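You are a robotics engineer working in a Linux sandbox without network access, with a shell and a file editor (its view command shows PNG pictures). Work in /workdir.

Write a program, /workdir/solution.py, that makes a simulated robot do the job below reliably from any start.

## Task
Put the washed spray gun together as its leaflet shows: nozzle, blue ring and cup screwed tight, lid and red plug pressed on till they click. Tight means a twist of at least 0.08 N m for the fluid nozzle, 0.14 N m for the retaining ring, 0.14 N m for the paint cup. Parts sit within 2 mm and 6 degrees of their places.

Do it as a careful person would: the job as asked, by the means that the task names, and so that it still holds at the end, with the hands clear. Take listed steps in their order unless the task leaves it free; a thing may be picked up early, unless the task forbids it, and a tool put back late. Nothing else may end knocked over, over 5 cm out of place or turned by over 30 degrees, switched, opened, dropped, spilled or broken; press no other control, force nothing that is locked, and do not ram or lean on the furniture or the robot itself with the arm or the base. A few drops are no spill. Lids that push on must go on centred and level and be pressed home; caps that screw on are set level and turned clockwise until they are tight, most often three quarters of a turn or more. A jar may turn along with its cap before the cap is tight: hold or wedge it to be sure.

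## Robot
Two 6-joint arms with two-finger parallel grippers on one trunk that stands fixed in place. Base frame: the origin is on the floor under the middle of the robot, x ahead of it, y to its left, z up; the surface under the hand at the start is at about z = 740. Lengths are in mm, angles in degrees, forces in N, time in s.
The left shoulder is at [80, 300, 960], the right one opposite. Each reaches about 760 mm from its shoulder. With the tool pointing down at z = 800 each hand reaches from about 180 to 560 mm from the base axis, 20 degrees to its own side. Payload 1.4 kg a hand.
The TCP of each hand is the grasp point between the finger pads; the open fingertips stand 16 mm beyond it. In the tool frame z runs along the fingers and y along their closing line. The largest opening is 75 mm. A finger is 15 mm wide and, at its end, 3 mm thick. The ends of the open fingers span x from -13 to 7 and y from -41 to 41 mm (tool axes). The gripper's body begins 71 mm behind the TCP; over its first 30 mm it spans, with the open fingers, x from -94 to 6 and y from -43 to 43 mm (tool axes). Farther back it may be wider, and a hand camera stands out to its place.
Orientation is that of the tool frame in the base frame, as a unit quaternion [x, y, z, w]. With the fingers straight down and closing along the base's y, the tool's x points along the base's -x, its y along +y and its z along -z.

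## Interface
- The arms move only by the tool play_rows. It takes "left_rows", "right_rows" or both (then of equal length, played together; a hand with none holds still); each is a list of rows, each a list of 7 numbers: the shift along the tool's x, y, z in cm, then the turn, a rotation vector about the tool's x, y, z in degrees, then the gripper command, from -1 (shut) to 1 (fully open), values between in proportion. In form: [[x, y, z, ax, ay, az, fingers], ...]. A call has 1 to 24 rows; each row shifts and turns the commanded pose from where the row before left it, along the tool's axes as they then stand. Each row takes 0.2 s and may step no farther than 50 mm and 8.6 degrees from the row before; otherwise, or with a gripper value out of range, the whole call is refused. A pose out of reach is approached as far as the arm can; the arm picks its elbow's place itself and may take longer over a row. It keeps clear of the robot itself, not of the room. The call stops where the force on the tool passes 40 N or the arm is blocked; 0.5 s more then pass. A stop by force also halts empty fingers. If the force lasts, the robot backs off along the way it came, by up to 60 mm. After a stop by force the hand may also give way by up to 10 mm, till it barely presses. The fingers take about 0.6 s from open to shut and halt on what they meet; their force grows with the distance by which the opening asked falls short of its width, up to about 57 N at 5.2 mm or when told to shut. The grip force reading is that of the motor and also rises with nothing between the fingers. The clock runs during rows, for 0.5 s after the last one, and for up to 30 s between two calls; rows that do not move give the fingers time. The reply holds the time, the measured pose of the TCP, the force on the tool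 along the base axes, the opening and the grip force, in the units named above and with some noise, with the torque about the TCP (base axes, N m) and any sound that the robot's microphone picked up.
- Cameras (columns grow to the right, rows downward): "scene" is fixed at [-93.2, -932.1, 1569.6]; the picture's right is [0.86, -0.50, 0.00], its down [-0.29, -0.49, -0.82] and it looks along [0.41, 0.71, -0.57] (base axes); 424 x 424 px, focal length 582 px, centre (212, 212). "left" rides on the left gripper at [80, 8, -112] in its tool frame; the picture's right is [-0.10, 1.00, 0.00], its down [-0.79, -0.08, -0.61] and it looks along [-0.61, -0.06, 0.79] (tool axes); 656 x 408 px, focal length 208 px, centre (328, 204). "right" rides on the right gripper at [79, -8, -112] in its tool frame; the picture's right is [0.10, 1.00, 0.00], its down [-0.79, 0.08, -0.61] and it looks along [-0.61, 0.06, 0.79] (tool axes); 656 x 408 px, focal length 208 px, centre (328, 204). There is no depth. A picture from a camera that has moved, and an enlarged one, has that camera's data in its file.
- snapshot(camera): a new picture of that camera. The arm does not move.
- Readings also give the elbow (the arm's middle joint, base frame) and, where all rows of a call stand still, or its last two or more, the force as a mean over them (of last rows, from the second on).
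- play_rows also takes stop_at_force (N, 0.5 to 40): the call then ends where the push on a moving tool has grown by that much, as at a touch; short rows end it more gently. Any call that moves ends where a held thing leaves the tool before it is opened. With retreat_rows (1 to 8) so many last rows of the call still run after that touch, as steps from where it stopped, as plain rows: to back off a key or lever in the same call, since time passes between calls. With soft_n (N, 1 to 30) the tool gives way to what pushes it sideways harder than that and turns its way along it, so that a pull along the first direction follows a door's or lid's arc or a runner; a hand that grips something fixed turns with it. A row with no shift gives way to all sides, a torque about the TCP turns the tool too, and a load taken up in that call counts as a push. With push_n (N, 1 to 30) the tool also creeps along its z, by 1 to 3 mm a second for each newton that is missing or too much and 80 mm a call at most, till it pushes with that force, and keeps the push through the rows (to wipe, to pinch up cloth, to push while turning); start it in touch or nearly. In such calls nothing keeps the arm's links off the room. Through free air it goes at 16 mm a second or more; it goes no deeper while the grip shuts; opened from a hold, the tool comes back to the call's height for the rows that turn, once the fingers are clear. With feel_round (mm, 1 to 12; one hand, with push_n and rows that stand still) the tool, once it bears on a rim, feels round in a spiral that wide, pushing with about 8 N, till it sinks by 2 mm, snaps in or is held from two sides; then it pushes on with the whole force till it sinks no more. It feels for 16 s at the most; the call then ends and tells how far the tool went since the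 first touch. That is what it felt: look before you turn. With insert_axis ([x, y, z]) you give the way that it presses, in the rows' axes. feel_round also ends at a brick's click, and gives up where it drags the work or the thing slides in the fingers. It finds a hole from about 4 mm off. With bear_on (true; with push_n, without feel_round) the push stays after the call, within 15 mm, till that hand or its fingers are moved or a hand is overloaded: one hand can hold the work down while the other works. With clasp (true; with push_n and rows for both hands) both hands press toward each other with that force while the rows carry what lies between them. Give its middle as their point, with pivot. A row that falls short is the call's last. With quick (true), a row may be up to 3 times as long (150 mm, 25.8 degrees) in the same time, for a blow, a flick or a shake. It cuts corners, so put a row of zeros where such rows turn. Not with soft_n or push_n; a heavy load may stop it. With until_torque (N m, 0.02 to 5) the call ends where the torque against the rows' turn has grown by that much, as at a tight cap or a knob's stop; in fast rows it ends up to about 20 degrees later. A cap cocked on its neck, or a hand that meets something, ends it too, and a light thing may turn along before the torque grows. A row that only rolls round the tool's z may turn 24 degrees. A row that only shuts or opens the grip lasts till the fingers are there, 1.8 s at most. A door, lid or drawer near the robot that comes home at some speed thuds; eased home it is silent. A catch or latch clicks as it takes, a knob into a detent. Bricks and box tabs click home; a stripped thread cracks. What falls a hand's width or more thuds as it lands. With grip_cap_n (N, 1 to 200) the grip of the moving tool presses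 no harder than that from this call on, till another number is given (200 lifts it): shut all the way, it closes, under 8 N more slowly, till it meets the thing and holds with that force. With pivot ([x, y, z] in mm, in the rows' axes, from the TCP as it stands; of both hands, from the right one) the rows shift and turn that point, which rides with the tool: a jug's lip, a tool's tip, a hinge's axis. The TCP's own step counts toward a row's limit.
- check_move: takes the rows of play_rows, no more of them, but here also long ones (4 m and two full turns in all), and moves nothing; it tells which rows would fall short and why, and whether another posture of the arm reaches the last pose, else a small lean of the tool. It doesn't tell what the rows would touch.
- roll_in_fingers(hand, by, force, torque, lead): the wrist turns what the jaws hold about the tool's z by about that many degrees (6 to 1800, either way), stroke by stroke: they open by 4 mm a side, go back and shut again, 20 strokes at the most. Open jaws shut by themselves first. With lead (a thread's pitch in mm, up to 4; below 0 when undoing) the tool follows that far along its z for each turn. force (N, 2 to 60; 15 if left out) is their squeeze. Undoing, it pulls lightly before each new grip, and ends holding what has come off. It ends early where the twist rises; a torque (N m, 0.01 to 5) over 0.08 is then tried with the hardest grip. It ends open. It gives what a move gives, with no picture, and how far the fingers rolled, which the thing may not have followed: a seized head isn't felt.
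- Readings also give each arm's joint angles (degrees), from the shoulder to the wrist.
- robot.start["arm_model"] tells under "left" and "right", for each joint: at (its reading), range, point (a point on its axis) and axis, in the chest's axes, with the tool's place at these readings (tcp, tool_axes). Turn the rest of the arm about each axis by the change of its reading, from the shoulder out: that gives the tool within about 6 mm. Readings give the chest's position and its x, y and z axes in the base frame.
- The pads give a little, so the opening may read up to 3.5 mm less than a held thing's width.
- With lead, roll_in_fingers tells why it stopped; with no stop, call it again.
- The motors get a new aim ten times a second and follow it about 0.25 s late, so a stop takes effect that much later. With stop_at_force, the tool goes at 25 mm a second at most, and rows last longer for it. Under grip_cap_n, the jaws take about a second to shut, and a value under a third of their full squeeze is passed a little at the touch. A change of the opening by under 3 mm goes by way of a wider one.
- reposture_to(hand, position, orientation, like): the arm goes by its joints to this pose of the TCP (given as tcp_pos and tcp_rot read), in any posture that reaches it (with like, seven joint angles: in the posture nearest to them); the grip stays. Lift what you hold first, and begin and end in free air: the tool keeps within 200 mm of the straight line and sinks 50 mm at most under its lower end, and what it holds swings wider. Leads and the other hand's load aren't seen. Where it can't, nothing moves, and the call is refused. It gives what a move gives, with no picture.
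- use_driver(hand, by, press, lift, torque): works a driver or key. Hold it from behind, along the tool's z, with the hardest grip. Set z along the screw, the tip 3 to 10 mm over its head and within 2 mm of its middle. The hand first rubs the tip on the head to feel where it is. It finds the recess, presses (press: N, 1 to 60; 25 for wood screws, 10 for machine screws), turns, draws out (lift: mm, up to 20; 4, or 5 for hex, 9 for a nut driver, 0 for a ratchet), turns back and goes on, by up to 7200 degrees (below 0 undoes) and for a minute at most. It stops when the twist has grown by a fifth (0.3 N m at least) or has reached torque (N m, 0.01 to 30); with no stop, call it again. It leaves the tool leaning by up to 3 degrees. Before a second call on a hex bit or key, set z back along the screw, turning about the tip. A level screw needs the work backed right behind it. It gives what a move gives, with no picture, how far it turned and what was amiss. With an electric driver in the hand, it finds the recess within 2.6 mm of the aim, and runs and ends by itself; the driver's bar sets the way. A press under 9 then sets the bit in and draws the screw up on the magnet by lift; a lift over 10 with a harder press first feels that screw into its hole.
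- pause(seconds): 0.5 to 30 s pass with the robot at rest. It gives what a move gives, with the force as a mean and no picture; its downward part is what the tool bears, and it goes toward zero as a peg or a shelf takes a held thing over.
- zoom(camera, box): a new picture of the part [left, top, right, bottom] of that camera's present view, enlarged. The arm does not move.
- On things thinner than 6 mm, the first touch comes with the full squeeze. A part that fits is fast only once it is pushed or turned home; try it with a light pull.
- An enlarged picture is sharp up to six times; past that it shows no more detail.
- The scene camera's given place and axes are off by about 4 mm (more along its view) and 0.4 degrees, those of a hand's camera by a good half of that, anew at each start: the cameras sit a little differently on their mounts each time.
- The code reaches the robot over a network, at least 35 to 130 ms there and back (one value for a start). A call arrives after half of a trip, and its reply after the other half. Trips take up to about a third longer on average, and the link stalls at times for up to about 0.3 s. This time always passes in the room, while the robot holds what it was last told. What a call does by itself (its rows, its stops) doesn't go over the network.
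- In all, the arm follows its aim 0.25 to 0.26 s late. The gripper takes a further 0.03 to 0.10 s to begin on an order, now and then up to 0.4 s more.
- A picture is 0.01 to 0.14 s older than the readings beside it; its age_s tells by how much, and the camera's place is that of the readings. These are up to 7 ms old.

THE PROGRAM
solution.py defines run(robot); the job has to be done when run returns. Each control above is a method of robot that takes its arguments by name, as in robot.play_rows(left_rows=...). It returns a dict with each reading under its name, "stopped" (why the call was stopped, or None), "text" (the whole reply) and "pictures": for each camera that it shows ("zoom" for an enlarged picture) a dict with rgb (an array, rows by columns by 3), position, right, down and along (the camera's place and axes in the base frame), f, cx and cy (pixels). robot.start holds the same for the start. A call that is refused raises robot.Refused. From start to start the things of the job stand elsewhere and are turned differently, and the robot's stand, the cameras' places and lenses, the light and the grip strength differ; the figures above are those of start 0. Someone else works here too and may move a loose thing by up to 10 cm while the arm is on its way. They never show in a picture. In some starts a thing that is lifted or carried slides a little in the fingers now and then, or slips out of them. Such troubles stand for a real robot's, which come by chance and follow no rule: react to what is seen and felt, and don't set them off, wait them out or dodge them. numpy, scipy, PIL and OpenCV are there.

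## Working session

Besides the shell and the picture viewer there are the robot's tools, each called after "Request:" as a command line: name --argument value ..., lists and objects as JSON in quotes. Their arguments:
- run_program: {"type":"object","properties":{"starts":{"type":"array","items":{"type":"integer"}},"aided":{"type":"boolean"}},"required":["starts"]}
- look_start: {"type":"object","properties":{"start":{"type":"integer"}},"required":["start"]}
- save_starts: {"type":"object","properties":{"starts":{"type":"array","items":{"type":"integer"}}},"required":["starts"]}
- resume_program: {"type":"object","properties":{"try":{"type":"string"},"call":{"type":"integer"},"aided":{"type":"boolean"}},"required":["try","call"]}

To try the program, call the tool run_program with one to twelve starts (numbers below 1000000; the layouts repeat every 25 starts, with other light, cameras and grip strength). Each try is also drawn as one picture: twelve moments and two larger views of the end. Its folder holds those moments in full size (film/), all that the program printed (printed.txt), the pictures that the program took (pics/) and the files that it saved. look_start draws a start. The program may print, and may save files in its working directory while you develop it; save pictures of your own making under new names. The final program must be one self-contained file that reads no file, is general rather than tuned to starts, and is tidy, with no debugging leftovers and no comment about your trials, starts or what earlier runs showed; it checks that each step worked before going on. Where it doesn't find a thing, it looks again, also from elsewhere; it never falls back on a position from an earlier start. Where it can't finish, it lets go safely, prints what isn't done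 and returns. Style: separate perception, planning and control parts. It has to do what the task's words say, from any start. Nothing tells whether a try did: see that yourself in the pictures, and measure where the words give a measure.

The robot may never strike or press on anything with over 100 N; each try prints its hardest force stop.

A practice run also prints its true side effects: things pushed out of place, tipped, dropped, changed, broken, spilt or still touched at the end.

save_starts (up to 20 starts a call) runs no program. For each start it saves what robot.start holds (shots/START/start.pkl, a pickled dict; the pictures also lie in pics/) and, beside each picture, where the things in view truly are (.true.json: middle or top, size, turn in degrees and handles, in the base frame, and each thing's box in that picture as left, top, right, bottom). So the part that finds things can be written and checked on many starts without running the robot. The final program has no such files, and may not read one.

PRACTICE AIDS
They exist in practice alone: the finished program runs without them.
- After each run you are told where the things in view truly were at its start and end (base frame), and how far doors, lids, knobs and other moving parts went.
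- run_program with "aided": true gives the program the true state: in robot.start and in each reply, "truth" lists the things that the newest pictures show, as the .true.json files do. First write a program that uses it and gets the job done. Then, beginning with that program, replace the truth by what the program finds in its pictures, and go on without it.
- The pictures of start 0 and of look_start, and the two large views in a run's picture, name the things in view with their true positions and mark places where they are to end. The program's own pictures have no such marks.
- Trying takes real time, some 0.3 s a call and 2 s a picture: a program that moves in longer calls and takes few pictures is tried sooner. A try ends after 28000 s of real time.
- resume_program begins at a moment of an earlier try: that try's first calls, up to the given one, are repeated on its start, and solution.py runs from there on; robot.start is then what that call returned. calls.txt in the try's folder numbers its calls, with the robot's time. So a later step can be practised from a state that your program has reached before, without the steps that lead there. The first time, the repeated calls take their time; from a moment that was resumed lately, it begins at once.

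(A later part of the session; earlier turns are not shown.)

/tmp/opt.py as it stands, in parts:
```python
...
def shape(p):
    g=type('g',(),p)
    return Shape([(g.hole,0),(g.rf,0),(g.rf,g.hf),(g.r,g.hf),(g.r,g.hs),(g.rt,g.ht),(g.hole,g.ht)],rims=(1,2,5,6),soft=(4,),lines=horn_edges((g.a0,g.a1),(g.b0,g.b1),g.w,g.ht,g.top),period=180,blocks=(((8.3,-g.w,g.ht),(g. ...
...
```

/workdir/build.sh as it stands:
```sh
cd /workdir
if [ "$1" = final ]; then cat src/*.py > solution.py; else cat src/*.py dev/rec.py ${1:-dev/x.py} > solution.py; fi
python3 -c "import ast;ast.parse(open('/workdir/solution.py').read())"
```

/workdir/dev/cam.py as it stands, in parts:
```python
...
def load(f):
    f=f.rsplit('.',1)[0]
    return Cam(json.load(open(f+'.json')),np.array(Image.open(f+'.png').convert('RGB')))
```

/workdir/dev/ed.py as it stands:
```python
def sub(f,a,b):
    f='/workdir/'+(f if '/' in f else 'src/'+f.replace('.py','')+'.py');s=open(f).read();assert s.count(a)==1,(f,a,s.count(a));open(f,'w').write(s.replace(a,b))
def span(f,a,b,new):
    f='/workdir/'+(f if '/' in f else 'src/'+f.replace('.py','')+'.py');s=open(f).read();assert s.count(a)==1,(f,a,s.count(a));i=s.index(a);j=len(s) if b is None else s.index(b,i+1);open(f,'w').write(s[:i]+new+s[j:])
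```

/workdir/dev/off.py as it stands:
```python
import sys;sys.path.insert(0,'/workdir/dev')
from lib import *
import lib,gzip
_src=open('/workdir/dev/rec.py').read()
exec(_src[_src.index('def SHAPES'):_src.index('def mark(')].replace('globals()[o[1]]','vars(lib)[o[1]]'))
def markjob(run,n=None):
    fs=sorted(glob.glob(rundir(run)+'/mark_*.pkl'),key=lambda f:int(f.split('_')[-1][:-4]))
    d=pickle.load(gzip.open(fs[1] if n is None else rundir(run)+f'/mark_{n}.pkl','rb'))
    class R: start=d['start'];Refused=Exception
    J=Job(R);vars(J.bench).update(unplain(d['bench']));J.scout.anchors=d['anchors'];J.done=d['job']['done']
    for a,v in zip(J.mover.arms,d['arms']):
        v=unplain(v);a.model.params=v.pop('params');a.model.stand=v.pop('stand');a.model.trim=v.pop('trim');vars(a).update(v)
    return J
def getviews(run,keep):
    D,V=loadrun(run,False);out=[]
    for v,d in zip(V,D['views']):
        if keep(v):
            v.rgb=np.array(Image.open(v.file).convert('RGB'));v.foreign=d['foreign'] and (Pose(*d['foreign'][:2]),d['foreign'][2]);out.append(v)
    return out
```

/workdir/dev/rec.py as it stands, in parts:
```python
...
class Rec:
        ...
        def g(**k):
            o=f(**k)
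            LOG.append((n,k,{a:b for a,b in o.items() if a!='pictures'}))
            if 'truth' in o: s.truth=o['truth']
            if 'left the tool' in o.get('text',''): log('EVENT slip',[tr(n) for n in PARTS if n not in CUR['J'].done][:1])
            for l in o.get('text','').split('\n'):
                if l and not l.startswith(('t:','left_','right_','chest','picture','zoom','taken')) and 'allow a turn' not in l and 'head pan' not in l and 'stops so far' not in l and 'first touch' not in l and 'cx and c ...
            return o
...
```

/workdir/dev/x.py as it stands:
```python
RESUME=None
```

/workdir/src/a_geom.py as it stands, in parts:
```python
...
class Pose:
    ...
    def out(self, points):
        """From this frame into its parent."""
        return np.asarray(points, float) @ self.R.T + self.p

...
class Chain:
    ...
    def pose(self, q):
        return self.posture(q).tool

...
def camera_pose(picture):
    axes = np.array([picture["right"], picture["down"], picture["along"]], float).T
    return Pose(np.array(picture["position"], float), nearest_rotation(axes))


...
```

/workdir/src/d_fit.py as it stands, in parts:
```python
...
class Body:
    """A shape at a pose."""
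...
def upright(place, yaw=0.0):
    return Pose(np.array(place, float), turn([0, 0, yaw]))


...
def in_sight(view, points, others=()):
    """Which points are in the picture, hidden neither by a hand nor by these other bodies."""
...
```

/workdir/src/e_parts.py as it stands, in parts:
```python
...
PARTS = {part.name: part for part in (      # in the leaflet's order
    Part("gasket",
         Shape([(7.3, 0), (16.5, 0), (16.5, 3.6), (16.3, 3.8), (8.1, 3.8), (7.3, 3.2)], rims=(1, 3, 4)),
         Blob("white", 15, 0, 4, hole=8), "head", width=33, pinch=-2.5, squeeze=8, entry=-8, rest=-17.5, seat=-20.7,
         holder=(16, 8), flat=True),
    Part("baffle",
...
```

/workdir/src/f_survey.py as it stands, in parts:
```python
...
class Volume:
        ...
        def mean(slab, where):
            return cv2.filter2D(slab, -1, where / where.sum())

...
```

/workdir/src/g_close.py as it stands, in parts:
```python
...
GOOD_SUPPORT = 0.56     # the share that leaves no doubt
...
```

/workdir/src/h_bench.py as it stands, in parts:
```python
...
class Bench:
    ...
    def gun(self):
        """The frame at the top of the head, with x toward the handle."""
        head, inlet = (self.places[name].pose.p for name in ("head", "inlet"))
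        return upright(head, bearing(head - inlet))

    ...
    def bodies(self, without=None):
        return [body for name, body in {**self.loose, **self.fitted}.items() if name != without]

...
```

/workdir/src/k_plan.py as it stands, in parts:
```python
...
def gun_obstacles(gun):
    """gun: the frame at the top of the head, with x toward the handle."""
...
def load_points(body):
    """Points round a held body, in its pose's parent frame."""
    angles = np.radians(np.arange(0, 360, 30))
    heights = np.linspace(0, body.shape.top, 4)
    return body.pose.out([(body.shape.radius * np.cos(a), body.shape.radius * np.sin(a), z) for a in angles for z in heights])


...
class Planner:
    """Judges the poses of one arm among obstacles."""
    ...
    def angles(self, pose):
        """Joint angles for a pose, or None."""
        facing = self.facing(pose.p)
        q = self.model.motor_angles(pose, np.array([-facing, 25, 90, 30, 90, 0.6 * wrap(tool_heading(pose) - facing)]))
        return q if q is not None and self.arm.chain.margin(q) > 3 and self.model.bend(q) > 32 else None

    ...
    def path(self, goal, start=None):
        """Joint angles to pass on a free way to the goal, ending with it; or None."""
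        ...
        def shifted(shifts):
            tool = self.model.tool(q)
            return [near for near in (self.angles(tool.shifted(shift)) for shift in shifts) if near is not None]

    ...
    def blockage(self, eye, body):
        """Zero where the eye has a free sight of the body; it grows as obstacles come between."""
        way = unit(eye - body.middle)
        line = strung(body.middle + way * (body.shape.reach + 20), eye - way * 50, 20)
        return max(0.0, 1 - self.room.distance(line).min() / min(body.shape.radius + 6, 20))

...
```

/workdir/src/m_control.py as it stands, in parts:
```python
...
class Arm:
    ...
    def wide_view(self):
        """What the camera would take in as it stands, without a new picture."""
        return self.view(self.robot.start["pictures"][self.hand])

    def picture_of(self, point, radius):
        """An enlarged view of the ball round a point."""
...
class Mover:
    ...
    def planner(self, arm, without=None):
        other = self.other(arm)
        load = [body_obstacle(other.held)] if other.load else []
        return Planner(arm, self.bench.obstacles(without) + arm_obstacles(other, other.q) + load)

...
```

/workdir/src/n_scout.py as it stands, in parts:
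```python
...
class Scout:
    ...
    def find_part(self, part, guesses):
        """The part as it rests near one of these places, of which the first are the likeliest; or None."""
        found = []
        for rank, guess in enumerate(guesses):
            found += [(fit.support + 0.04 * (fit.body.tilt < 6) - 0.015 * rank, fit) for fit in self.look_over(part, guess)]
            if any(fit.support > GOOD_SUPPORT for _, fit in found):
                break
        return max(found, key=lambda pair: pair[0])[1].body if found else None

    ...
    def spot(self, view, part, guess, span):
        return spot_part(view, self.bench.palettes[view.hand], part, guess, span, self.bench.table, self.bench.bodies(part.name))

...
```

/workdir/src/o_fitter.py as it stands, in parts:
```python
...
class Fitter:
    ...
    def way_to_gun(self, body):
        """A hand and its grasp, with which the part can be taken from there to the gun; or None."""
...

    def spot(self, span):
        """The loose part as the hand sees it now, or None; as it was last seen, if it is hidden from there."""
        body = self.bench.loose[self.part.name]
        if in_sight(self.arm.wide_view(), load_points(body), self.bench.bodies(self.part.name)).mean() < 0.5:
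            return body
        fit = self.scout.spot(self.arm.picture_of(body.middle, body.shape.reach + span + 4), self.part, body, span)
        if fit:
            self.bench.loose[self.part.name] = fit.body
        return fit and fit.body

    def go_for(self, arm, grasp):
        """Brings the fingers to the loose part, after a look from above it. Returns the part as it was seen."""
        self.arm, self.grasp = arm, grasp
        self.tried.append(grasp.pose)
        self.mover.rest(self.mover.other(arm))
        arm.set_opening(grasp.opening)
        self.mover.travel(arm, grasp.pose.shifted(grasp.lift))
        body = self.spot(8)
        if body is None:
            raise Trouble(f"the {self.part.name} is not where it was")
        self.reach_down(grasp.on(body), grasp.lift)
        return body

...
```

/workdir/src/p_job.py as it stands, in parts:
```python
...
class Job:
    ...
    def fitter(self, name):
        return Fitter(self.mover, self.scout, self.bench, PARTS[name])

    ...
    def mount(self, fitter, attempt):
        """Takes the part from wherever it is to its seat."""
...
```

View /tmp/m2.png

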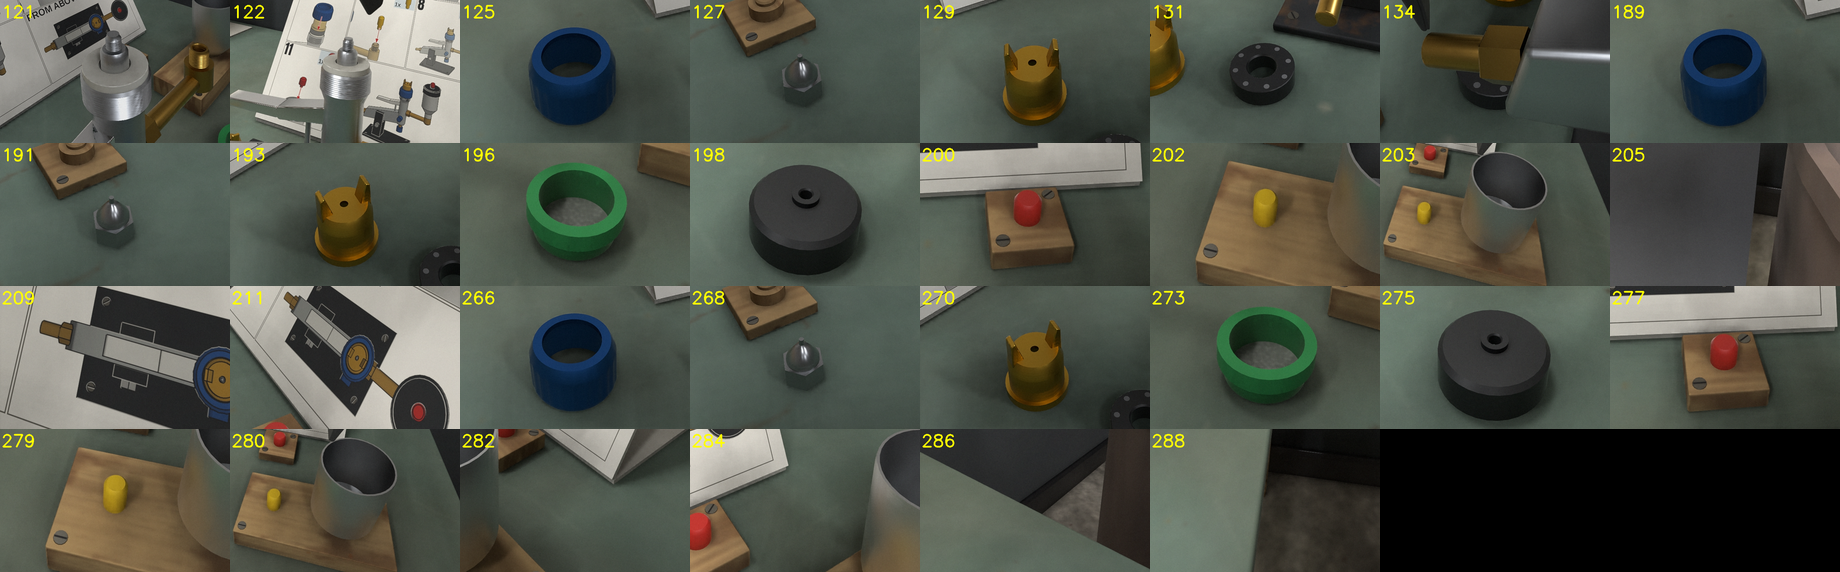

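```bash
cd /workdir && cat > /tmp/e.py <<'E'
import sys;sys.path.insert(0,'/workdir/dev')
from ed import *
span('o_fitter','    def spot(self, span):','    def go_for','''    def spot(self, span):
        """The loose part as the hand sees it now, or None; as it was last seen, if it is hidden from there."""
        body, wide = self.bench.loose[self.part.name], self.arm.wide_view()
        if in_sight(wide, load_points(body), self.bench.bodies(self.part.name)).mean() < 0.5:
            return body
        fit = self.scout.spot(self.arm.picture_of(body.middle, body.shape.reach + span + 4), self.part, body, span)
        if fit is None:
            return body if Planner(self.arm, gun_obstacles(self.bench.gun)).blockage(wide.camera.p, body) > 0.7 else None
        self.bench.loose[self.part.name] = fit.body
        return fit.body

''')
sub('n_scout','''            if any(fit.support > GOOD_SUPPORT for _, fit in found):
''','''            if any(fit.support > GOOD_SUPPORT + 0.14 * bool(self.first_look) for _, fit in found):
''')
E
python3 /tmp/e.py; sh build.sh final; awk 'length>130{print FILENAME": "FNR": "length}' src/*.py; cat > /tmp/tb.py <<'E'
import sys,time;sys.path.insert(0,'/workdir/dev')
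from off import *
J=markjob('55_132');arm=J.mover.arms[0];b=J.bench
d=json.load(open(sorted(glob.glob('/workdir/runs/059_start144/pics/*.json'),key=lambda f:int(os.path.basename(f).split('_')[0]))[0]))
run='/workdir/runs/059_start144'
fs=sorted(glob.glob(run+'/pics/*.png'),key=lambda f:int(os.path.basename(f).split('_')[0]))
calls=[l.split() for l in open(run+'/calls.txt')];pc=[c for c in calls if c[-1] in('zoom','snapshot')];fs=fs[len(fs)-len(pc):]
for c,f in zip(pc,fs):
    if int(c[0]) in (134,205,209,282,286,363,365,440,444):
        d=json.load(open(f[:-4]+'.json'));cam=camera_pose(d);ray=cam.R@[(328-d['cx'])/d['f'],(204-d['cy'])/d['f'],1];print(c[0],cam.p,cam.p+ray*(745-cam.p[2])/ray[2])
body=Body(PARTS['baffle'].shape,upright(b.gun.p*[1,1,0]+[35,145,b.table]))
F=J.fitter('baffle');b.loose={'baffle':body};a,g=F.way_to_gun(body);eye=g.pose.out(a.model.mount().p)+g.lift
print(a.hand,eye,Planner(a,gun_obstacles(b.gun)).blockage(eye,body))
F.arm=a;a.q=F.planner(a).angles(g.pose.shifted(g.lift));a.picture_of=lambda *x:None;F.scout.spot=lambda *x:None;print(F.spot(8) is body)
E
timeout 100 python3 /tmp/tb.py; cp -r src old/src_ctx11c
```

```text
134 [407.1  48.7 882.8] [508.29  81.37 745.  ]
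205 [  53.4 -434.6  918.2] [ 235.94 -428.77  745.  ]
209 [ 501.8 -203.5  946.1] [ 719.16 -152.45  745.  ]
282 [ 457.  -424.9  944.6] [ 626.7  -289.68  745.  ]
286 [ 330.4 -237.7  878.7] [ 446.73 -413.38  745.  ]
363 [ 249.3 -502.   953. ] [ 390.77 -485.4   745.  ]
365 [ 344.7 -357.1  952.3] [ 397.38 -482.11  745.  ]
440 [  52.8 -436.7  917.8] [ 236.86 -434.42  745.  ]
444 [446.  238.9 910.6] [512.55  73.88 745.  ]
left [576.4  215.62 796.87] 0.0
False
```

```bash
cd /workdir && cat > /tmp/tc.py <<'E'
import sys,time;sys.path.insert(0,'/workdir/dev')
from off import *
J=markjob('55_132');b=J.bench;body=Body(PARTS['baffle'].shape,upright(b.gun.p*[1,1,0]+[35,145,b.table]))
print(Planner(J.mover.arms[0],gun_obstacles(b.gun)).blockage(np.array([407.1,48.7,882.8])+body.middle-[508.3,81.4,745],body))
E
python3 /tmp/tc.py; cp solution.py old/final_ctx11c.py; md5sum solution.py
```

```text
1.2934923434055936
1f08315cf19fb0e8f4f0a817bf4b35f8  solution.py
```

Request:
run_program --starts '[150,151,156,157,158,159]'

```text
start 150: the program ran to its end; ended at 1245 s after 724 calls; force stops 0; side effects: none; picture: runs/060_start150/film.png
truly, at the start (base frame, mm): head gasket middle [455.0, 142.0, 758.0], turned -90.0 degrees; air baffle middle [368.0, 195.0, 744.0], turned -90.0 degrees; air cap middle [609.0, 91.0, 757.0], turned -103.0 degrees; stick filter middle [535.0, -235.0, 765.0], turned -90.0 degrees; paint strainer middle [372.0, -153.0, 750.0], turned -53.0 degrees; fluid nozzle middle [651.0, 167.0, 751.0], turned -76.0 degrees; retaining ring middle [553.0, 162.0, 752.0], turned -94.0 degrees; paint cup middle [535.0, -290.0, 790.0], turned -90.0 degrees; cup lid middle [330.0, -319.0, 751.0], turned -71.0 degrees; vent plug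 middle [620.0, -225.0, 755.0], turned -90.0 degrees; holly diamond middle [500.0, 300.0, 746.0], turned -7.0 degrees; walnut diamond middle [495.0, 370.0, 746.0], turned 5.0 degrees; walnut diamond middle [610.0, 300.0, 746.0], turned 3.0 degrees; holly diamond middle [605.0, 370.0, 746.0], turned -4.0 degrees; padauk square middle [705.0, 295.0, 746.0], turned -95.0 degrees; candle stand top middle [590.0, 545.0, 753.0], turned -90.0 degrees
truly, at the end (base frame, mm): head gasket middle [475.0, -60.0, 902.0], turned -115.0 degrees; air cap middle [475.0, -61.0, 930.0], turned -90.0 degrees; fluid nozzle middle [475.0, -60.0, 925.0], turned -132.0 degrees; retaining ring middle [475.0, -60.0, 908.0], turned -119.0 degrees; paint cup middle [475.0, -145.0, 899.0], turned -84.0 degrees; cup lid middle [475.0, -145.0, 946.0], turned -53.0 degrees; vent plug middle [475.0, -145.0, 960.0], turned -81.0 degrees; walnut diamond middle [495.0, 370.0, 746.0], turned 5.0 degrees; holly diamond middle [500.0, 300.0, 746.0], turned -7.0 degrees; holly diamond middle [605.0, 370.0, 746.0], turned -4.0 degrees; walnut diamond middle [610.0, 300.0, 746.0], turned 3.0 degrees; candle stand top middle [590.0, 545.0, 753.0], turned -90.0 degrees

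start 151: the program ran to its end; ended at 1239 s after 738 calls; force stops 0; side effects: none; picture: runs/060_start151/film.png
truly, at the start (base frame, mm): head gasket middle [455.0, 142.0, 758.0], turned -90.0 degrees; air baffle middle [381.0, 163.0, 744.0], turned -104.0 degrees; air cap middle [569.0, 129.0, 757.0], turned -80.0 degrees; stick filter middle [535.0, -235.0, 765.0], turned -90.0 degrees; paint strainer middle [331.0, -219.0, 750.0], turned -86.0 degrees; fluid nozzle middle [511.0, 225.0, 751.0], turned -83.0 degrees; retaining ring middle [605.0, 232.0, 752.0], turned -81.0 degrees; paint cup middle [535.0, -290.0, 790.0], turned -90.0 degrees; cup lid middle [360.0, -335.0, 751.0], turned -95.0 degrees; vent plug middle [620.0, -225.0, 755.0], turned -90.0 degrees; holly diamond middle [500.0, 300.0, 746.0], turned -7.0 degrees; walnut diamond middle [495.0, 370.0, 746.0], turned 5.0 degrees; walnut diamond middle [610.0, 300.0, 746.0], turned 3.0 degrees; holly diamond middle [605.0, 370.0, 746.0], turned -4.0 degrees; padauk square middle [705.0, 295.0, 746.0], turned -95.0 degrees; candle stand top middle [590.0, 545.0, 753.0], turned -90.0 degrees
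truly, at the end (base frame, mm): head gasket middle [475.0, -60.0, 902.0], turned -110.0 degrees; air cap middle [475.0, -60.0, 930.0], turned -89.0 degrees; fluid nozzle middle [475.0, -60.0, 925.0], turned -131.0 degrees; retaining ring middle [475.0, -60.0, 908.0], turned -114.0 degrees; paint cup middle [475.0, -145.0, 898.0], turned -70.0 degrees; cup lid middle [475.0, -145.0, 946.0], turned -67.0 degrees; vent plug middle [475.0, -145.0, 960.0], turned -81.0 degrees; walnut diamond middle [495.0, 370.0, 746.0], turned 5.0 degrees; holly diamond middle [500.0, 300.0, 746.0], turned -7.0 degrees; holly diamond middle [605.0, 370.0, 746.0], turned -4.0 degrees; walnut diamond middle [610.0, 300.0, 746.0], turned 3.0 degrees; candle stand top middle [590.0, 545.0, 753.0], turned -90.0 degrees

start 156: the program ran to its end; ended at 1286 s after 739 calls; force stops 0; side effects: none; picture: runs/060_start156/film.png
truly, at the start (base frame, mm): head gasket middle [455.0, 142.0, 758.0], turned -90.0 degrees; air baffle middle [402.0, 216.0, 744.0], turned -77.0 degrees; air cap middle [533.0, 145.0, 757.0], turned -76.0 degrees; stick filter middle [535.0, -235.0, 765.0], turned -90.0 degrees; paint strainer middle [419.0, -193.0, 750.0], turned -87.0 degrees; fluid nozzle middle [401.0, 138.0, 751.0], turned -88.0 degrees; retaining ring middle [659.0, 169.0, 752.0], turned -87.0 degrees; paint cup middle [535.0, -290.0, 790.0], turned -90.0 degrees; cup lid middle [319.0, -276.0, 751.0], turned -94.0 degrees; vent plug middle [620.0, -225.0, 755.0], turned -90.0 degrees; holly diamond middle [500.0, 300.0, 746.0], turned -7.0 degrees; walnut diamond middle [495.0, 370.0, 746.0], turned 5.0 degrees; walnut diamond middle [610.0, 300.0, 746.0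], turned 3.0 degrees; holly diamond middle [605.0, 370.0, 746.0], turned -4.0 degrees; padauk square middle [705.0, 295.0, 746.0], turned -95.0 degrees; candle stand top middle [590.0, 545.0, 753.0], turned -90.0 degrees
truly, at the end (base frame, mm): air baffle middle [475.0, -60.0, 908.0], turned -97.0 degrees; air cap middle [475.0, -60.0, 930.0], turned -90.0 degrees; retaining ring middle [475.0, -60.0, 908.0], turned -115.0 degrees; paint cup middle [475.0, -145.0, 899.0], turned -83.0 degrees; cup lid middle [475.0, -145.0, 946.0], turned -79.0 degrees; vent plug middle [475.0, -145.0, 960.0], turned -79.0 degrees; walnut diamond middle [495.0, 370.0, 746.0], turned 5.0 degrees; holly diamond middle [500.0, 300.0, 746.0], turned -7.0 degrees; holly diamond middle [605.0, 370.0, 746.0], turned -4.0 degrees; walnut diamond middle [610.0, 300.0, 746.0], turned 3.0 degrees; candle stand top middle [590.0, 545.0, 753.0], turned -90.0 degrees

start 157: the program ran to its end; ended at 1274 s after 724 calls; force stops 0; side effects: none; picture: runs/060_start157/film.png
truly, at the start (base frame, mm): head gasket middle [455.0, 142.0, 758.0], turned -90.0 degrees; air baffle middle [327.0, 80.0, 744.0], turned -64.0 degrees; air cap middle [571.0, 16.0, 757.0], turned -118.0 degrees; stick filter middle [535.0, -235.0, 765.0], turned -90.0 degrees; paint strainer middle [336.0, -120.0, 750.0], turned -83.0 degrees; fluid nozzle middle [638.0, 217.0, 751.0], turned -57.0 degrees; retaining ring middle [533.0, 119.0, 752.0], turned -99.0 degrees; paint cup middle [535.0, -290.0, 790.0], turned -90.0 degrees; cup lid middle [334.0, -257.0, 751.0], turned -64.0 degrees; vent plug middle [620.0, -225.0, 755.0], turned -90.0 degrees; holly diamond middle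 [500.0, 300.0, 746.0], turned -7.0 degrees; walnut diamond middle [495.0, 370.0, 746.0], turned 5.0 degrees; walnut diamond middle [610.0, 300.0, 746.0], turned 3.0 degrees; holly diamond middle [605.0, 370.0, 746.0], turned -4.0 degrees; padauk square middle [705.0, 295.0, 746.0], turned -95.0 degrees; candle stand top middle [590.0, 545.0, 753.0], turned -90.0 degrees
truly, at the end (base frame, mm): air cap middle [475.0, -60.0, 930.0], turned -88.0 degrees; fluid nozzle middle [475.0, -60.0, 925.0], turned -90.0 degrees; retaining ring middle [475.0, -60.0, 908.0], turned -70.0 degrees; paint cup middle [475.0, -145.0, 898.0], turned -71.0 degrees; cup lid middle [475.0, -145.0, 946.0], turned -53.0 degrees; vent plug middle [475.0, -145.0, 960.0], turned -81.0 degrees; walnut diamond middle [495.0, 370.0, 746.0], turned 5.0 degrees; holly diamond middle [500.0, 300.0, 746.0], turned -7.0 degrees; holly diamond middle [605.0, 370.0, 746.0], turned -4.0 degrees; walnut diamond middle [610.0, 300.0, 746.0], turned 3.0 degrees; candle stand top middle [590.0, 545.0, 753.0], turned -90.0 degrees

start 158: the program ran to its end; ended at 1242 s after 766 calls; force stops 0; side effects: none; picture: runs/060_start158/film.png
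truly, at the start (base frame, mm): head gasket middle [455.0, 142.0, 758.0], turned -90.0 degrees; air baffle middle [534.0, 171.0, 744.0], turned -119.0 degrees; air cap middle [640.0, 114.0, 757.0], turned -98.0 degrees; stick filter middle [535.0, -235.0, 765.0], turned -90.0 degrees; paint strainer middle [446.0, -241.0, 750.0], turned -56.0 degrees; fluid nozzle middle [644.0, 211.0, 751.0], turned -116.0 degrees; retaining ring middle [555.0, 106.0, 752.0], turned -73.0 degrees; paint cup middle [535.0, -290.0, 790.0], turned -90.0 degrees; cup lid middle [439.0, -341.0, 751.0], turned -93.0 degrees; vent plug middle [620.0, -225.0, 755.0], turned -90.0 degrees; holly diamond middle [500.0, 300.0, 746.0], turned -7.0 degrees; walnut diamond middle [495.0, 370.0, 746.0], turned 5.0 degrees; walnut diamond middle [610.0, 300.0, 746.0], turned 3.0 degrees; holly diamond middle [605.0, 370.0, 746.0], turned -4.0 degrees; padauk square middle [705.0, 295.0, 746.0], turned -95.0 degrees; candle stand top middle [590.0, 545.0, 753.0], turned -90.0 degrees
truly, at the end (base frame, mm): head gasket middle [475.0, -60.0, 902.0], turned -109.0 degrees; air baffle middle [475.0, -60.0, 908.0], turned -118.0 degrees; air cap middle [475.0, -60.0, 930.0], turned -89.0 degrees; fluid nozzle middle [475.0, -60.0, 925.0], turned -154.0 degrees; retaining ring middle [475.0, -60.0, 908.0], turned -54.0 degrees; paint cup middle [475.0, -145.0, 899.0], turned -85.0 degrees; cup lid middle [475.0, -145.0, 946.0], turned -65.0 degrees; vent plug middle [475.0, -145.0, 960.0], turned -77.0 degrees; walnut diamond middle [495.0, 370.0, 746.0], turned 5.0 degrees; holly diamond middle [500.0, 300.0, 746.0], turned -7.0 degrees; holly diamond middle [605.0, 370.0, 746.0], turned -4.0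 degrees; walnut diamond middle [610.0, 300.0, 746.0], turned 3.0 degrees; candle stand top middle [590.0, 545.0, 753.0], turned -90.0 degrees

start 159: the program ran to its end; ended at 1230 s after 734 calls; force stops 0; side effects: none; picture: runs/060_start159/film.png
truly, at the start (base frame, mm): head gasket middle [455.0, 142.0, 758.0], turned -90.0 degrees; air baffle middle [570.0, 238.0, 744.0], turned -127.0 degrees; air cap middle [399.0, 63.0, 757.0], turned -109.0 degrees; stick filter middle [535.0, -235.0, 765.0], turned -90.0 degrees; paint strainer middle [349.0, -157.0, 750.0], turned -98.0 degrees; fluid nozzle middle [631.0, 105.0, 751.0], turned -61.0 degrees; retaining ring middle [560.0, 92.0, 752.0], turned -91.0 degrees; paint cup middle [535.0, -290.0, 790.0], turned -90.0 degrees; cup lid middle [374.0, -293.0, 751.0], turned -108.0 degrees; vent plug middle [620.0, -225.0, 755.0], turned -90.0 degrees; holly diamond middle [500.0, 300.0, 746.0], turned -7.0 degrees; walnut diamond middle [495.0, 370.0, 746.0], turned 5.0 degrees; walnut diamond middle [610.0, 300.0, 746.0], turned 3.0 degrees; holly diamond middle [605.0, 370.0, 746.0], turned -4.0 degrees; padauk square middle [705.0, 295.0, 746.0], turned -95.0 degrees; candle stand top middle [590.0, 545.0, 753.0], turned -90.0 degrees
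truly, at the end (base frame, mm): air baffle middle [475.0, -60.0, 908.0], turned -158.0 degrees; air cap middle [476.0, -60.0, 930.0], turned -90.0 degrees; fluid nozzle middle [475.0, -60.0, 925.0], turned -71.0 degrees; retaining ring middle [475.0, -60.0, 908.0], turned -72.0 degrees; paint cup middle [475.0, -145.0, 899.0], turned -84.0 degrees; cup lid middle [475.0, -145.0, 946.0], turned -88.0 degrees; vent plug middle [475.0, -145.0, 960.0], turned -80.0 degrees; walnut diamond middle [495.0, 370.0, 746.0], turned 5.0 degrees; holly diamond middle [500.0, 300.0, 746.0], turned -7.0 degrees; holly diamond middle [605.0, 370.0, 746.0], turned -4.0 degrees; walnut diamond middle [610.0, 300.0, 746.0], turned 3.0 degrees; candle stand top middle [590.0, 545.0, 753.0], turned -90.0 degrees
```

```bash
cd /workdir; md5sum solution.py; wc -l solution.py; grep -n "open(\|pickle\|truth\|imwrite" solution.py | head
```

```text
1f08315cf19fb0e8f4f0a817bf4b35f8  solution.py
3006 solution.py
```

Request:
run_program --starts '[160,161,162,163,164,166]'

```text
start 160: the program ran to its end; ended at 1303 s after 767 calls; force stops 0; side effects: none; picture: runs/061_start160/film.png
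truly, at the start (base frame, mm): head gasket middle [455.0, 142.0, 758.0], turned -90.0 degrees; air baffle middle [515.0, 227.0, 744.0], turned -74.0 degrees; air cap middle [645.0, 102.0, 757.0], turned -126.0 degrees; stick filter middle [535.0, -235.0, 765.0], turned -90.0 degrees; paint strainer middle [406.0, -243.0, 750.0], turned -80.0 degrees; fluid nozzle middle [384.0, 234.0, 751.0], turned -129.0 degrees; retaining ring middle [577.0, 223.0, 752.0], turned -82.0 degrees; paint cup middle [535.0, -290.0, 790.0], turned -90.0 degrees; cup lid middle [442.0, -325.0, 751.0], turned -79.0 degrees; vent plug middle [620.0, -225.0, 755.0], turned -90.0 degrees; holly diamond middle [500.0, 300.0, 746.0], turned -7.0 degrees; walnut diamond middle [495.0, 370.0, 746.0], turned 5.0 degrees; walnut diamond middle [610.0, 300.0, 746.0], turned 3.0 degrees; holly diamond middle [605.0, 370.0, 746.0], turned -4.0 degrees; padauk square middle [705.0, 295.0, 746.0], turned -95.0 degrees; candle stand top middle [590.0, 545.0, 753.0], turned -90.0 degrees
truly, at the end (base frame, mm): head gasket middle [475.0, -60.0, 902.0], turned -110.0 degrees; air baffle middle [475.0, -60.0, 908.0], turned -105.0 degrees; air cap middle [475.0, -60.0, 930.0], turned -91.0 degrees; fluid nozzle middle [475.0, -60.0, 925.0], turned -131.0 degrees; retaining ring middle [475.0, -60.0, 908.0], turned -115.0 degrees; paint cup middle [475.0, -145.0, 898.0], turned -71.0 degrees; cup lid middle [475.0, -145.0, 946.0], turned -55.0 degrees; vent plug middle [475.0, -145.0, 960.0], turned -78.0 degrees; walnut diamond middle [495.0, 370.0, 746.0], turned 5.0 degrees; holly diamond middle [500.0, 300.0, 746.0], turned -7.0 degrees; holly diamond middle [605.0, 370.0, 746.0], turned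 -4.0 degrees; walnut diamond middle [610.0, 300.0, 746.0], turned 3.0 degrees; candle stand top middle [590.0, 545.0, 753.0], turned -90.0 degrees

start 161: the program ran to its end; ended at 1300 s after 780 calls; force stops 0; side effects: none; picture: runs/061_start161/film.png
truly, at the start (base frame, mm): head gasket middle [455.0, 142.0, 758.0], turned -90.0 degrees; air baffle middle [577.0, 155.0, 744.0], turned -79.0 degrees; air cap middle [529.0, 95.0, 757.0], turned -55.0 degrees; stick filter middle [535.0, -235.0, 765.0], turned -90.0 degrees; paint strainer middle [357.0, -142.0, 750.0], turned -118.0 degrees; fluid nozzle middle [437.0, 90.0, 751.0], turned -121.0 degrees; retaining ring middle [637.0, 198.0, 752.0], turned -86.0 degrees; paint cup middle [535.0, -290.0, 790.0], turned -90.0 degrees; cup lid middle [322.0, -270.0, 751.0], turned -96.0 degrees; vent plug middle [620.0, -225.0, 755.0], turned -90.0 degrees; holly diamond middle [500.0, 300.0, 746.0], turned -7.0 degrees; walnut diamond middle [495.0, 370.0, 746.0], turned 5.0 degrees; walnut diamond middle [610.0, 300.0, 746.0], turned 3.0 degrees; holly diamond middle [605.0, 370.0, 746.0], turned -4.0 degrees; padauk square middle [705.0, 295.0, 746.0], turned -95.0 degrees; candle stand top middle [590.0, 545.0, 753.0], turned -90.0 degrees
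truly, at the end (base frame, mm): air baffle middle [475.0, -60.0, 908.0], turned -107.0 degrees; air cap middle [475.0, -60.0, 930.0], turned -89.0 degrees; retaining ring middle [475.0, -60.0, 908.0], turned -117.0 degrees; paint cup middle [475.0, -145.0, 898.0], turned -70.0 degrees; cup lid middle [475.0, -145.0, 946.0], turned -84.0 degrees; vent plug middle [475.0, -145.0, 960.0], turned -78.0 degrees; walnut diamond middle [495.0, 370.0, 746.0], turned 5.0 degrees; holly diamond middle [500.0, 300.0, 746.0], turned -7.0 degrees; holly diamond middle [605.0, 370.0, 746.0], turned -4.0 degrees; walnut diamond middle [610.0, 300.0, 746.0], turned 3.0 degrees; candle stand top middle [590.0, 545.0, 753.0], turned -90.0 degrees

start 162: the program ran to its end; ended at 1471 s after 811 calls; force stops 0; side effects: none; picture: runs/061_start162/film.png
truly, at the start (base frame, mm): head gasket middle [455.0, 142.0, 758.0], turned -90.0 degrees; air baffle middle [383.0, 98.0, 744.0], turned -129.0 degrees; air cap middle [654.0, 73.0, 757.0], turned -104.0 degrees; stick filter middle [535.0, -235.0, 765.0], turned -90.0 degrees; paint strainer middle [366.0, -197.0, 750.0], turned -84.0 degrees; fluid nozzle middle [630.0, 214.0, 751.0], turned -72.0 degrees; retaining ring middle [547.0, 158.0, 752.0], turned -116.0 degrees; paint cup middle [535.0, -290.0, 790.0], turned -90.0 degrees; cup lid middle [381.0, -333.0, 751.0], turned -66.0 degrees; vent plug middle [620.0, -225.0, 755.0], turned -90.0 degrees; holly diamond middle [500.0, 300.0, 746.0], turned -7.0 degrees; walnut diamond middle [495.0, 370.0, 746.0], turned 5.0 degrees; walnut diamond middle [610.0, 300.0, 746.0], turned 3.0 degrees; holly diamond middle [605.0, 370.0, 746.0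], turned -4.0 degrees; padauk square middle [705.0, 295.0, 746.0], turned -95.0 degrees; candle stand top middle [590.0, 545.0, 753.0], turned -90.0 degrees
truly, at the end (base frame, mm): air cap middle [475.0, -59.0, 930.0], turned -89.0 degrees; retaining ring middle [475.0, -60.0, 908.0], turned -141.0 degrees; paint cup middle [475.0, -145.0, 898.0], turned -70.0 degrees; cup lid middle [475.0, -145.0, 946.0], turned -39.0 degrees; vent plug middle [475.0, -145.0, 960.0], turned -80.0 degrees; walnut diamond middle [495.0, 370.0, 746.0], turned 5.0 degrees; holly diamond middle [500.0, 300.0, 746.0], turned -7.0 degrees; holly diamond middle [605.0, 370.0, 746.0], turned -4.0 degrees; walnut diamond middle [610.0, 300.0, 746.0], turned 3.0 degrees; candle stand top middle [590.0, 545.0, 753.0], turned -90.0 degrees
Could not fit the strainer: the strainer is not where it was

start 163: the program ran to its end; ended at 1439 s after 893 calls; force stops 0; side effects: none; picture: runs/061_start163/film.png
truly, at the start (base frame, mm): head gasket middle [455.0, 142.0, 758.0], turned -90.0 degrees; air baffle middle [346.0, 89.0, 744.0], turned -70.0 degrees; air cap middle [560.0, 63.0, 757.0], turned -111.0 degrees; stick filter middle [535.0, -235.0, 765.0], turned -90.0 degrees; paint strainer middle [366.0, -110.0, 750.0], turned -66.0 degrees; fluid nozzle middle [514.0, 220.0, 751.0], turned -75.0 degrees; retaining ring middle [653.0, 147.0, 752.0], turned -126.0 degrees; paint cup middle [535.0, -290.0, 790.0], turned -90.0 degrees; cup lid middle [368.0, -300.0, 751.0], turned -82.0 degrees; vent plug middle [620.0, -225.0, 755.0], turned -90.0 degrees; holly diamond middle [500.0, 300.0, 746.0], turned -7.0 degrees; walnut diamond middle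 [495.0, 370.0, 746.0], turned 5.0 degrees; walnut diamond middle [610.0, 300.0, 746.0], turned 3.0 degrees; holly diamond middle [605.0, 370.0, 746.0], turned -4.0 degrees; padauk square middle [705.0, 295.0, 746.0], turned -95.0 degrees; candle stand top middle [590.0, 545.0, 753.0], turned -90.0 degrees
truly, at the end (base frame, mm): air cap middle [475.0, -60.0, 930.0], turned -90.0 degrees; fluid nozzle middle [475.0, -60.0, 925.0], turned -132.0 degrees; retaining ring middle [475.0, -60.0, 908.0], turned -165.0 degrees; paint cup middle [475.0, -145.0, 898.0], turned -89.0 degrees; cup lid middle [475.0, -145.0, 946.0], turned -60.0 degrees; vent plug middle [475.0, -145.0, 960.0], turned -84.0 degrees; walnut diamond middle [495.0, 370.0, 746.0], turned 5.0 degrees; holly diamond middle [500.0, 300.0, 746.0], turned -7.0 degrees; holly diamond middle [605.0, 370.0, 746.0], turned -4.0 degrees; walnut diamond middle [610.0, 300.0, 746.0], turned 3.0 degrees; candle stand top middle [590.0, 545.0, 753.0], turned -90.0 degrees
Could not fit the nozzle: the fingers did not get the nozzle

start 164: the program ran to its end; ended at 1248 s after 722 calls; force stops 0; side effects: none; picture: runs/061_start164/film.png
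truly, at the start (base frame, mm): head gasket middle [455.0, 142.0, 758.0], turned -90.0 degrees; air baffle middle [534.0, 179.0, 744.0], turned -94.0 degrees; air cap middle [549.0, 121.0, 757.0], turned -82.0 degrees; stick filter middle [535.0, -235.0, 765.0], turned -90.0 degrees; paint strainer middle [413.0, -143.0, 750.0], turned -75.0 degrees; fluid nozzle middle [610.0, 91.0, 751.0], turned -111.0 degrees; retaining ring middle [656.0, 182.0, 752.0], turned -113.0 degrees; paint cup middle [535.0, -290.0, 790.0], turned -90.0 degrees; cup lid middle [332.0, -279.0, 751.0], turned -91.0 degrees; vent plug middle [620.0, -225.0, 755.0], turned -90.0 degrees; holly diamond middle [500.0, 300.0, 746.0], turned -7.0 degrees; walnut diamond middle [495.0, 370.0, 746.0], turned 5.0 degrees; walnut diamond middle [610.0, 300.0, 746.0], turned 3.0 degrees; holly diamond middle [605.0, 370.0, 746.0], turned -4.0 degrees; padauk square middle [705.0, 295.0, 746.0], turned -95.0 degrees; candle stand top middle [590.0, 545.0, 753.0], turned -90.0 degrees
truly, at the end (base frame, mm): air baffle middle [475.0, -60.0, 908.0], turned -113.0 degrees; air cap middle [475.0, -60.0, 930.0], turned -90.0 degrees; fluid nozzle middle [475.0, -60.0, 925.0], turned -131.0 degrees; retaining ring middle [475.0, -60.0, 908.0], turned -143.0 degrees; paint cup middle [475.0, -145.0, 899.0], turned -84.0 degrees; cup lid middle [475.0, -145.0, 946.0], turned -75.0 degrees; vent plug middle [475.0, -145.0, 960.0], turned -78.0 degrees; walnut diamond middle [495.0, 370.0, 746.0], turned 5.0 degrees; holly diamond middle [500.0, 300.0, 746.0], turned -7.0 degrees; holly diamond middle [605.0, 370.0, 746.0], turned -4.0 degrees; walnut diamond middle [610.0, 300.0, 746.0], turned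 3.0 degrees; candle stand top middle [590.0, 545.0, 753.0], turned -90.0 degrees

start 166: the program ran to its end; ended at 2307 s after 1056 calls; force stops 0; side effects: none; picture: runs/061_start166/film.png
truly, at the start (base frame, mm): head gasket middle [455.0, 142.0, 758.0], turned -90.0 degrees; air baffle middle [364.0, 201.0, 744.0], turned -54.0 degrees; air cap middle [396.0, 107.0, 757.0], turned -64.0 degrees; stick filter middle [535.0, -235.0, 765.0], turned -90.0 degrees; paint strainer middle [396.0, -158.0, 750.0], turned -107.0 degrees; fluid nozzle middle [545.0, 205.0, 751.0], turned -69.0 degrees; retaining ring middle [543.0, 126.0, 752.0], turned -63.0 degrees; paint cup middle [535.0, -290.0, 790.0], turned -90.0 degrees; cup lid middle [363.0, -279.0, 751.0], turned -117.0 degrees; vent plug middle [620.0, -225.0, 755.0], turned -90.0 degrees; holly diamond middle [500.0, 300.0, 746.0], turned -7.0 degrees; walnut diamond middle [495.0, 370.0, 746.0], turned 5.0 degrees; walnut diamond middle [610.0, 300.0, 746.0], turned 3.0 degrees; holly diamond middle [605.0, 370.0, 746.0], turned -4.0 degrees; padauk square middle [705.0, 295.0, 746.0], turned -95.0 degrees; candle stand top middle [590.0, 545.0, 753.0], turned -90.0 degrees
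truly, at the end (base frame, mm): air cap middle [475.0, -60.0, 930.0], turned -91.0 degrees; retaining ring middle [475.0, -60.0, 908.0], turned -54.0 degrees; paint cup middle [475.0, -145.0, 898.0], turned -85.0 degrees; cup lid middle [475.0, -145.0, 946.0], turned -100.0 degrees; vent plug middle [475.0, -145.0, 960.0], turned -86.0 degrees; walnut diamond middle [495.0, 370.0, 746.0], turned 5.0 degrees; holly diamond middle [500.0, 300.0, 746.0], turned -7.0 degrees; holly diamond middle [605.0, 370.0, 746.0], turned -4.0 degrees; walnut diamond middle [610.0, 300.0, 746.0], turned 3.0 degrees; candle stand top middle [590.0, 545.0, 753.0], turned -90.0 degrees
Could not fit the air cap: a move was stopped
Could not fit the air cap: something is in the hand's way
```

```bash
cd /workdir; for s in 160 161 162 163 164 166; do echo "== $s"; cat runs/061_start$s/printed.txt; ls runs/061_start$s/pics | wc -l; done; grep -n "Could not fit\|Not fitted" solution.py
```

```text
== 160
396
== 161
396
== 162
Could not fit the strainer: the strainer is not where it was
466
== 163
Could not fit the nozzle: the fingers did not get the nozzle
474
== 164
382
== 166
Could not fit the air cap: a move was stopped
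Could not fit the air cap: something is in the hand's way
664
2867:            print("Not fitted:", ", ".join(self.to_do))
```

View /workdir/runs/061_start166/film.png

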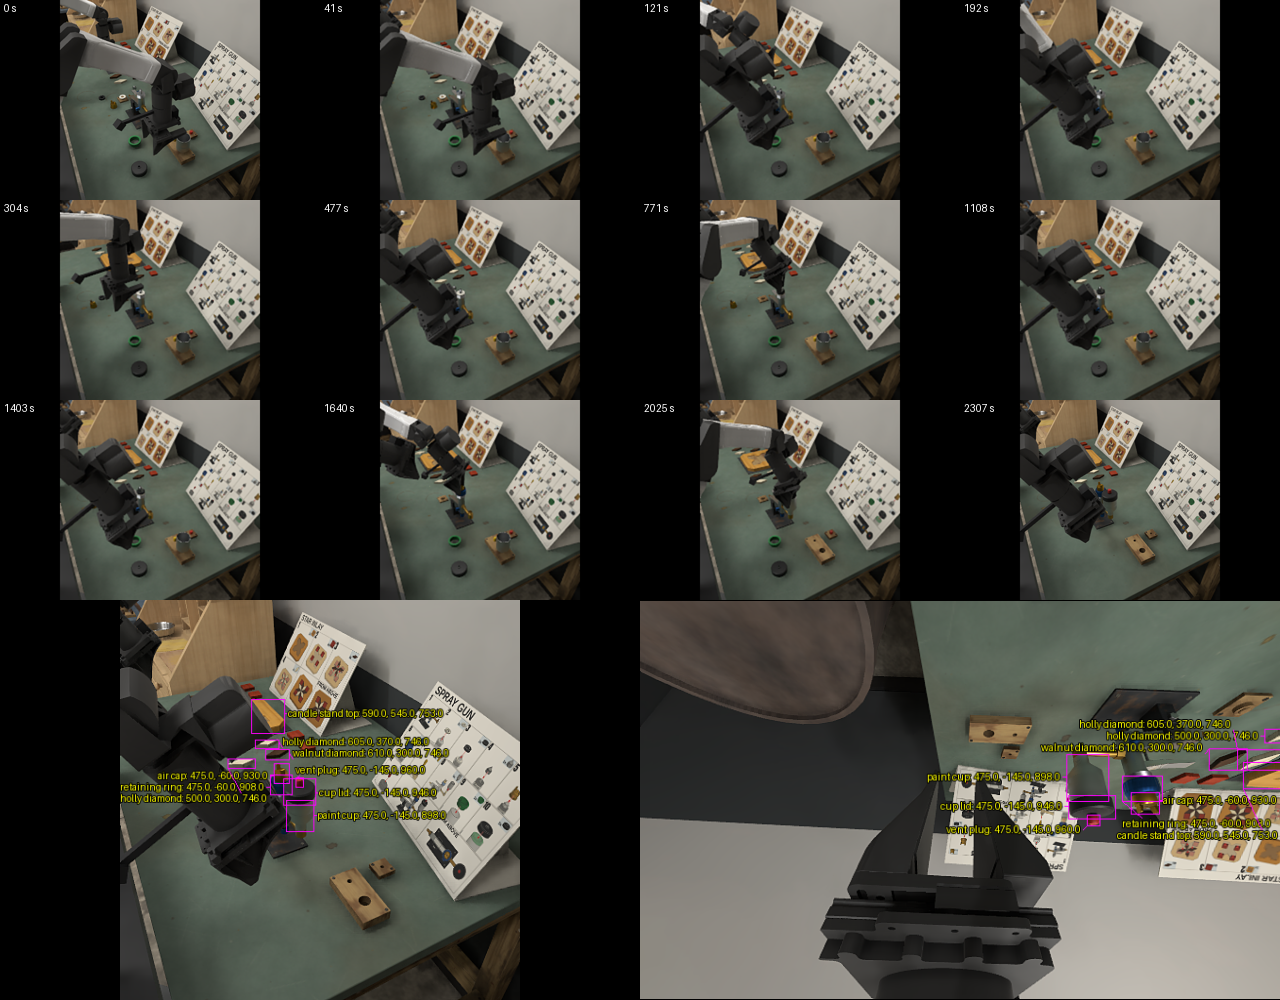

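```bash
cd /workdir; ls runs/061_start166; head -5 runs/061_start166/calls.txt; for s in 160 161 162 163 164 166; do echo "== $s"; grep -i -c "click" runs/061_start$s/calls.txt; grep -i "thud\|crack\|block\|left the\|slip" runs/061_start$s/calls.txt | cut -c1-220 | head -8; done; sed -n 2835,2900p solution.py
```

```text
calls.txt
film
film.png
pics
printed.txt
solution.py
1 1.0 s play_rows
2 3.6 s play_rows
3 3.7 s snapshot
4 6.9 s play_rows
5 7.0 s snapshot
== 160
0
== 161
0
== 162
0
== 163
0
== 164
0
== 166
0
        return self.sits(body)


# =====================================================================================
# The job
# =====================================================================================

class Job:
    """Fits the parts in the leaflet's order, and deals with what goes wrong on the way."""

    def __init__(self, robot):
        self.bench = Bench(table=740.0)
        self.mover = Mover(robot, self.bench)
        self.scout = Scout(self.mover, self.bench)
        self.done = []

    def fitter(self, name):
        return Fitter(self.mover, self.scout, self.bench, PARTS[name])

    @property
    def to_do(self):
        return [name for name in PARTS if name not in self.done]

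    def carry_out(self):
        """Does as much of the job as can be done, and prints what is left."""
        for attempt in range(4):
            if not self.bench.places:
                self.try_to("look over the bench", self.scout.survey, attempt)
        for _ in range(len(PARTS) + 4):     # a part that has come off again is fitted anew
            if not (self.bench.places and self.to_do and self.fit(self.to_do[0])):
                break
        if self.to_do:
            print("Not fitted:", ", ".join(self.to_do))
        else:
            self.try_to("line up the air cap", self.line_up_cap, 3.5)
        self.try_to("take the hands away", self.clear_hands)

    def fit(self, name):
        """Fits a part, after moving aside those that it would bar. Returns whether the job can go on."""
        fitter = self.fitter(name)
        for other in list(filter(fitter.bars, self.bench.loose)):
            self.keep_trying("move", self.make_way, self.fitter(other), 3)
        fitter.heard.clicks = 0
        self.keep_trying("fit", self.mount, fitter, 8)
        return self.to_do[:1] != [name]

    def try_to(self, what, step, *arguments):
        """Returns whether the step worked, and says why if not."""
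        try:
            step(*arguments)
            return True
        except Exception as mishap:
            print(f"Could not {what}: {mishap}")
            return False

    def keep_trying(self, verb, step, fitter, attempts):
        """Tries a step with the fitter's part till it works or an earlier part has to be redone. Ends with the hand empty."""
        name, done = fitter.part.name, list(self.done)
        for attempt in range(attempts):
            if self.done != done or self.try_to(f"{verb} the {name}", step, fitter, attempt):
                break
            afresh = attempt % 2 == 1 or attempt == attempts - 1
            clear = self.try_to("get clear", self.recover, fitter, afresh)
            if afresh and fitter.holds:
                self.try_to(f"set the {name} down", fitter.abandon)
            if not clear and not fitter.holds:
```

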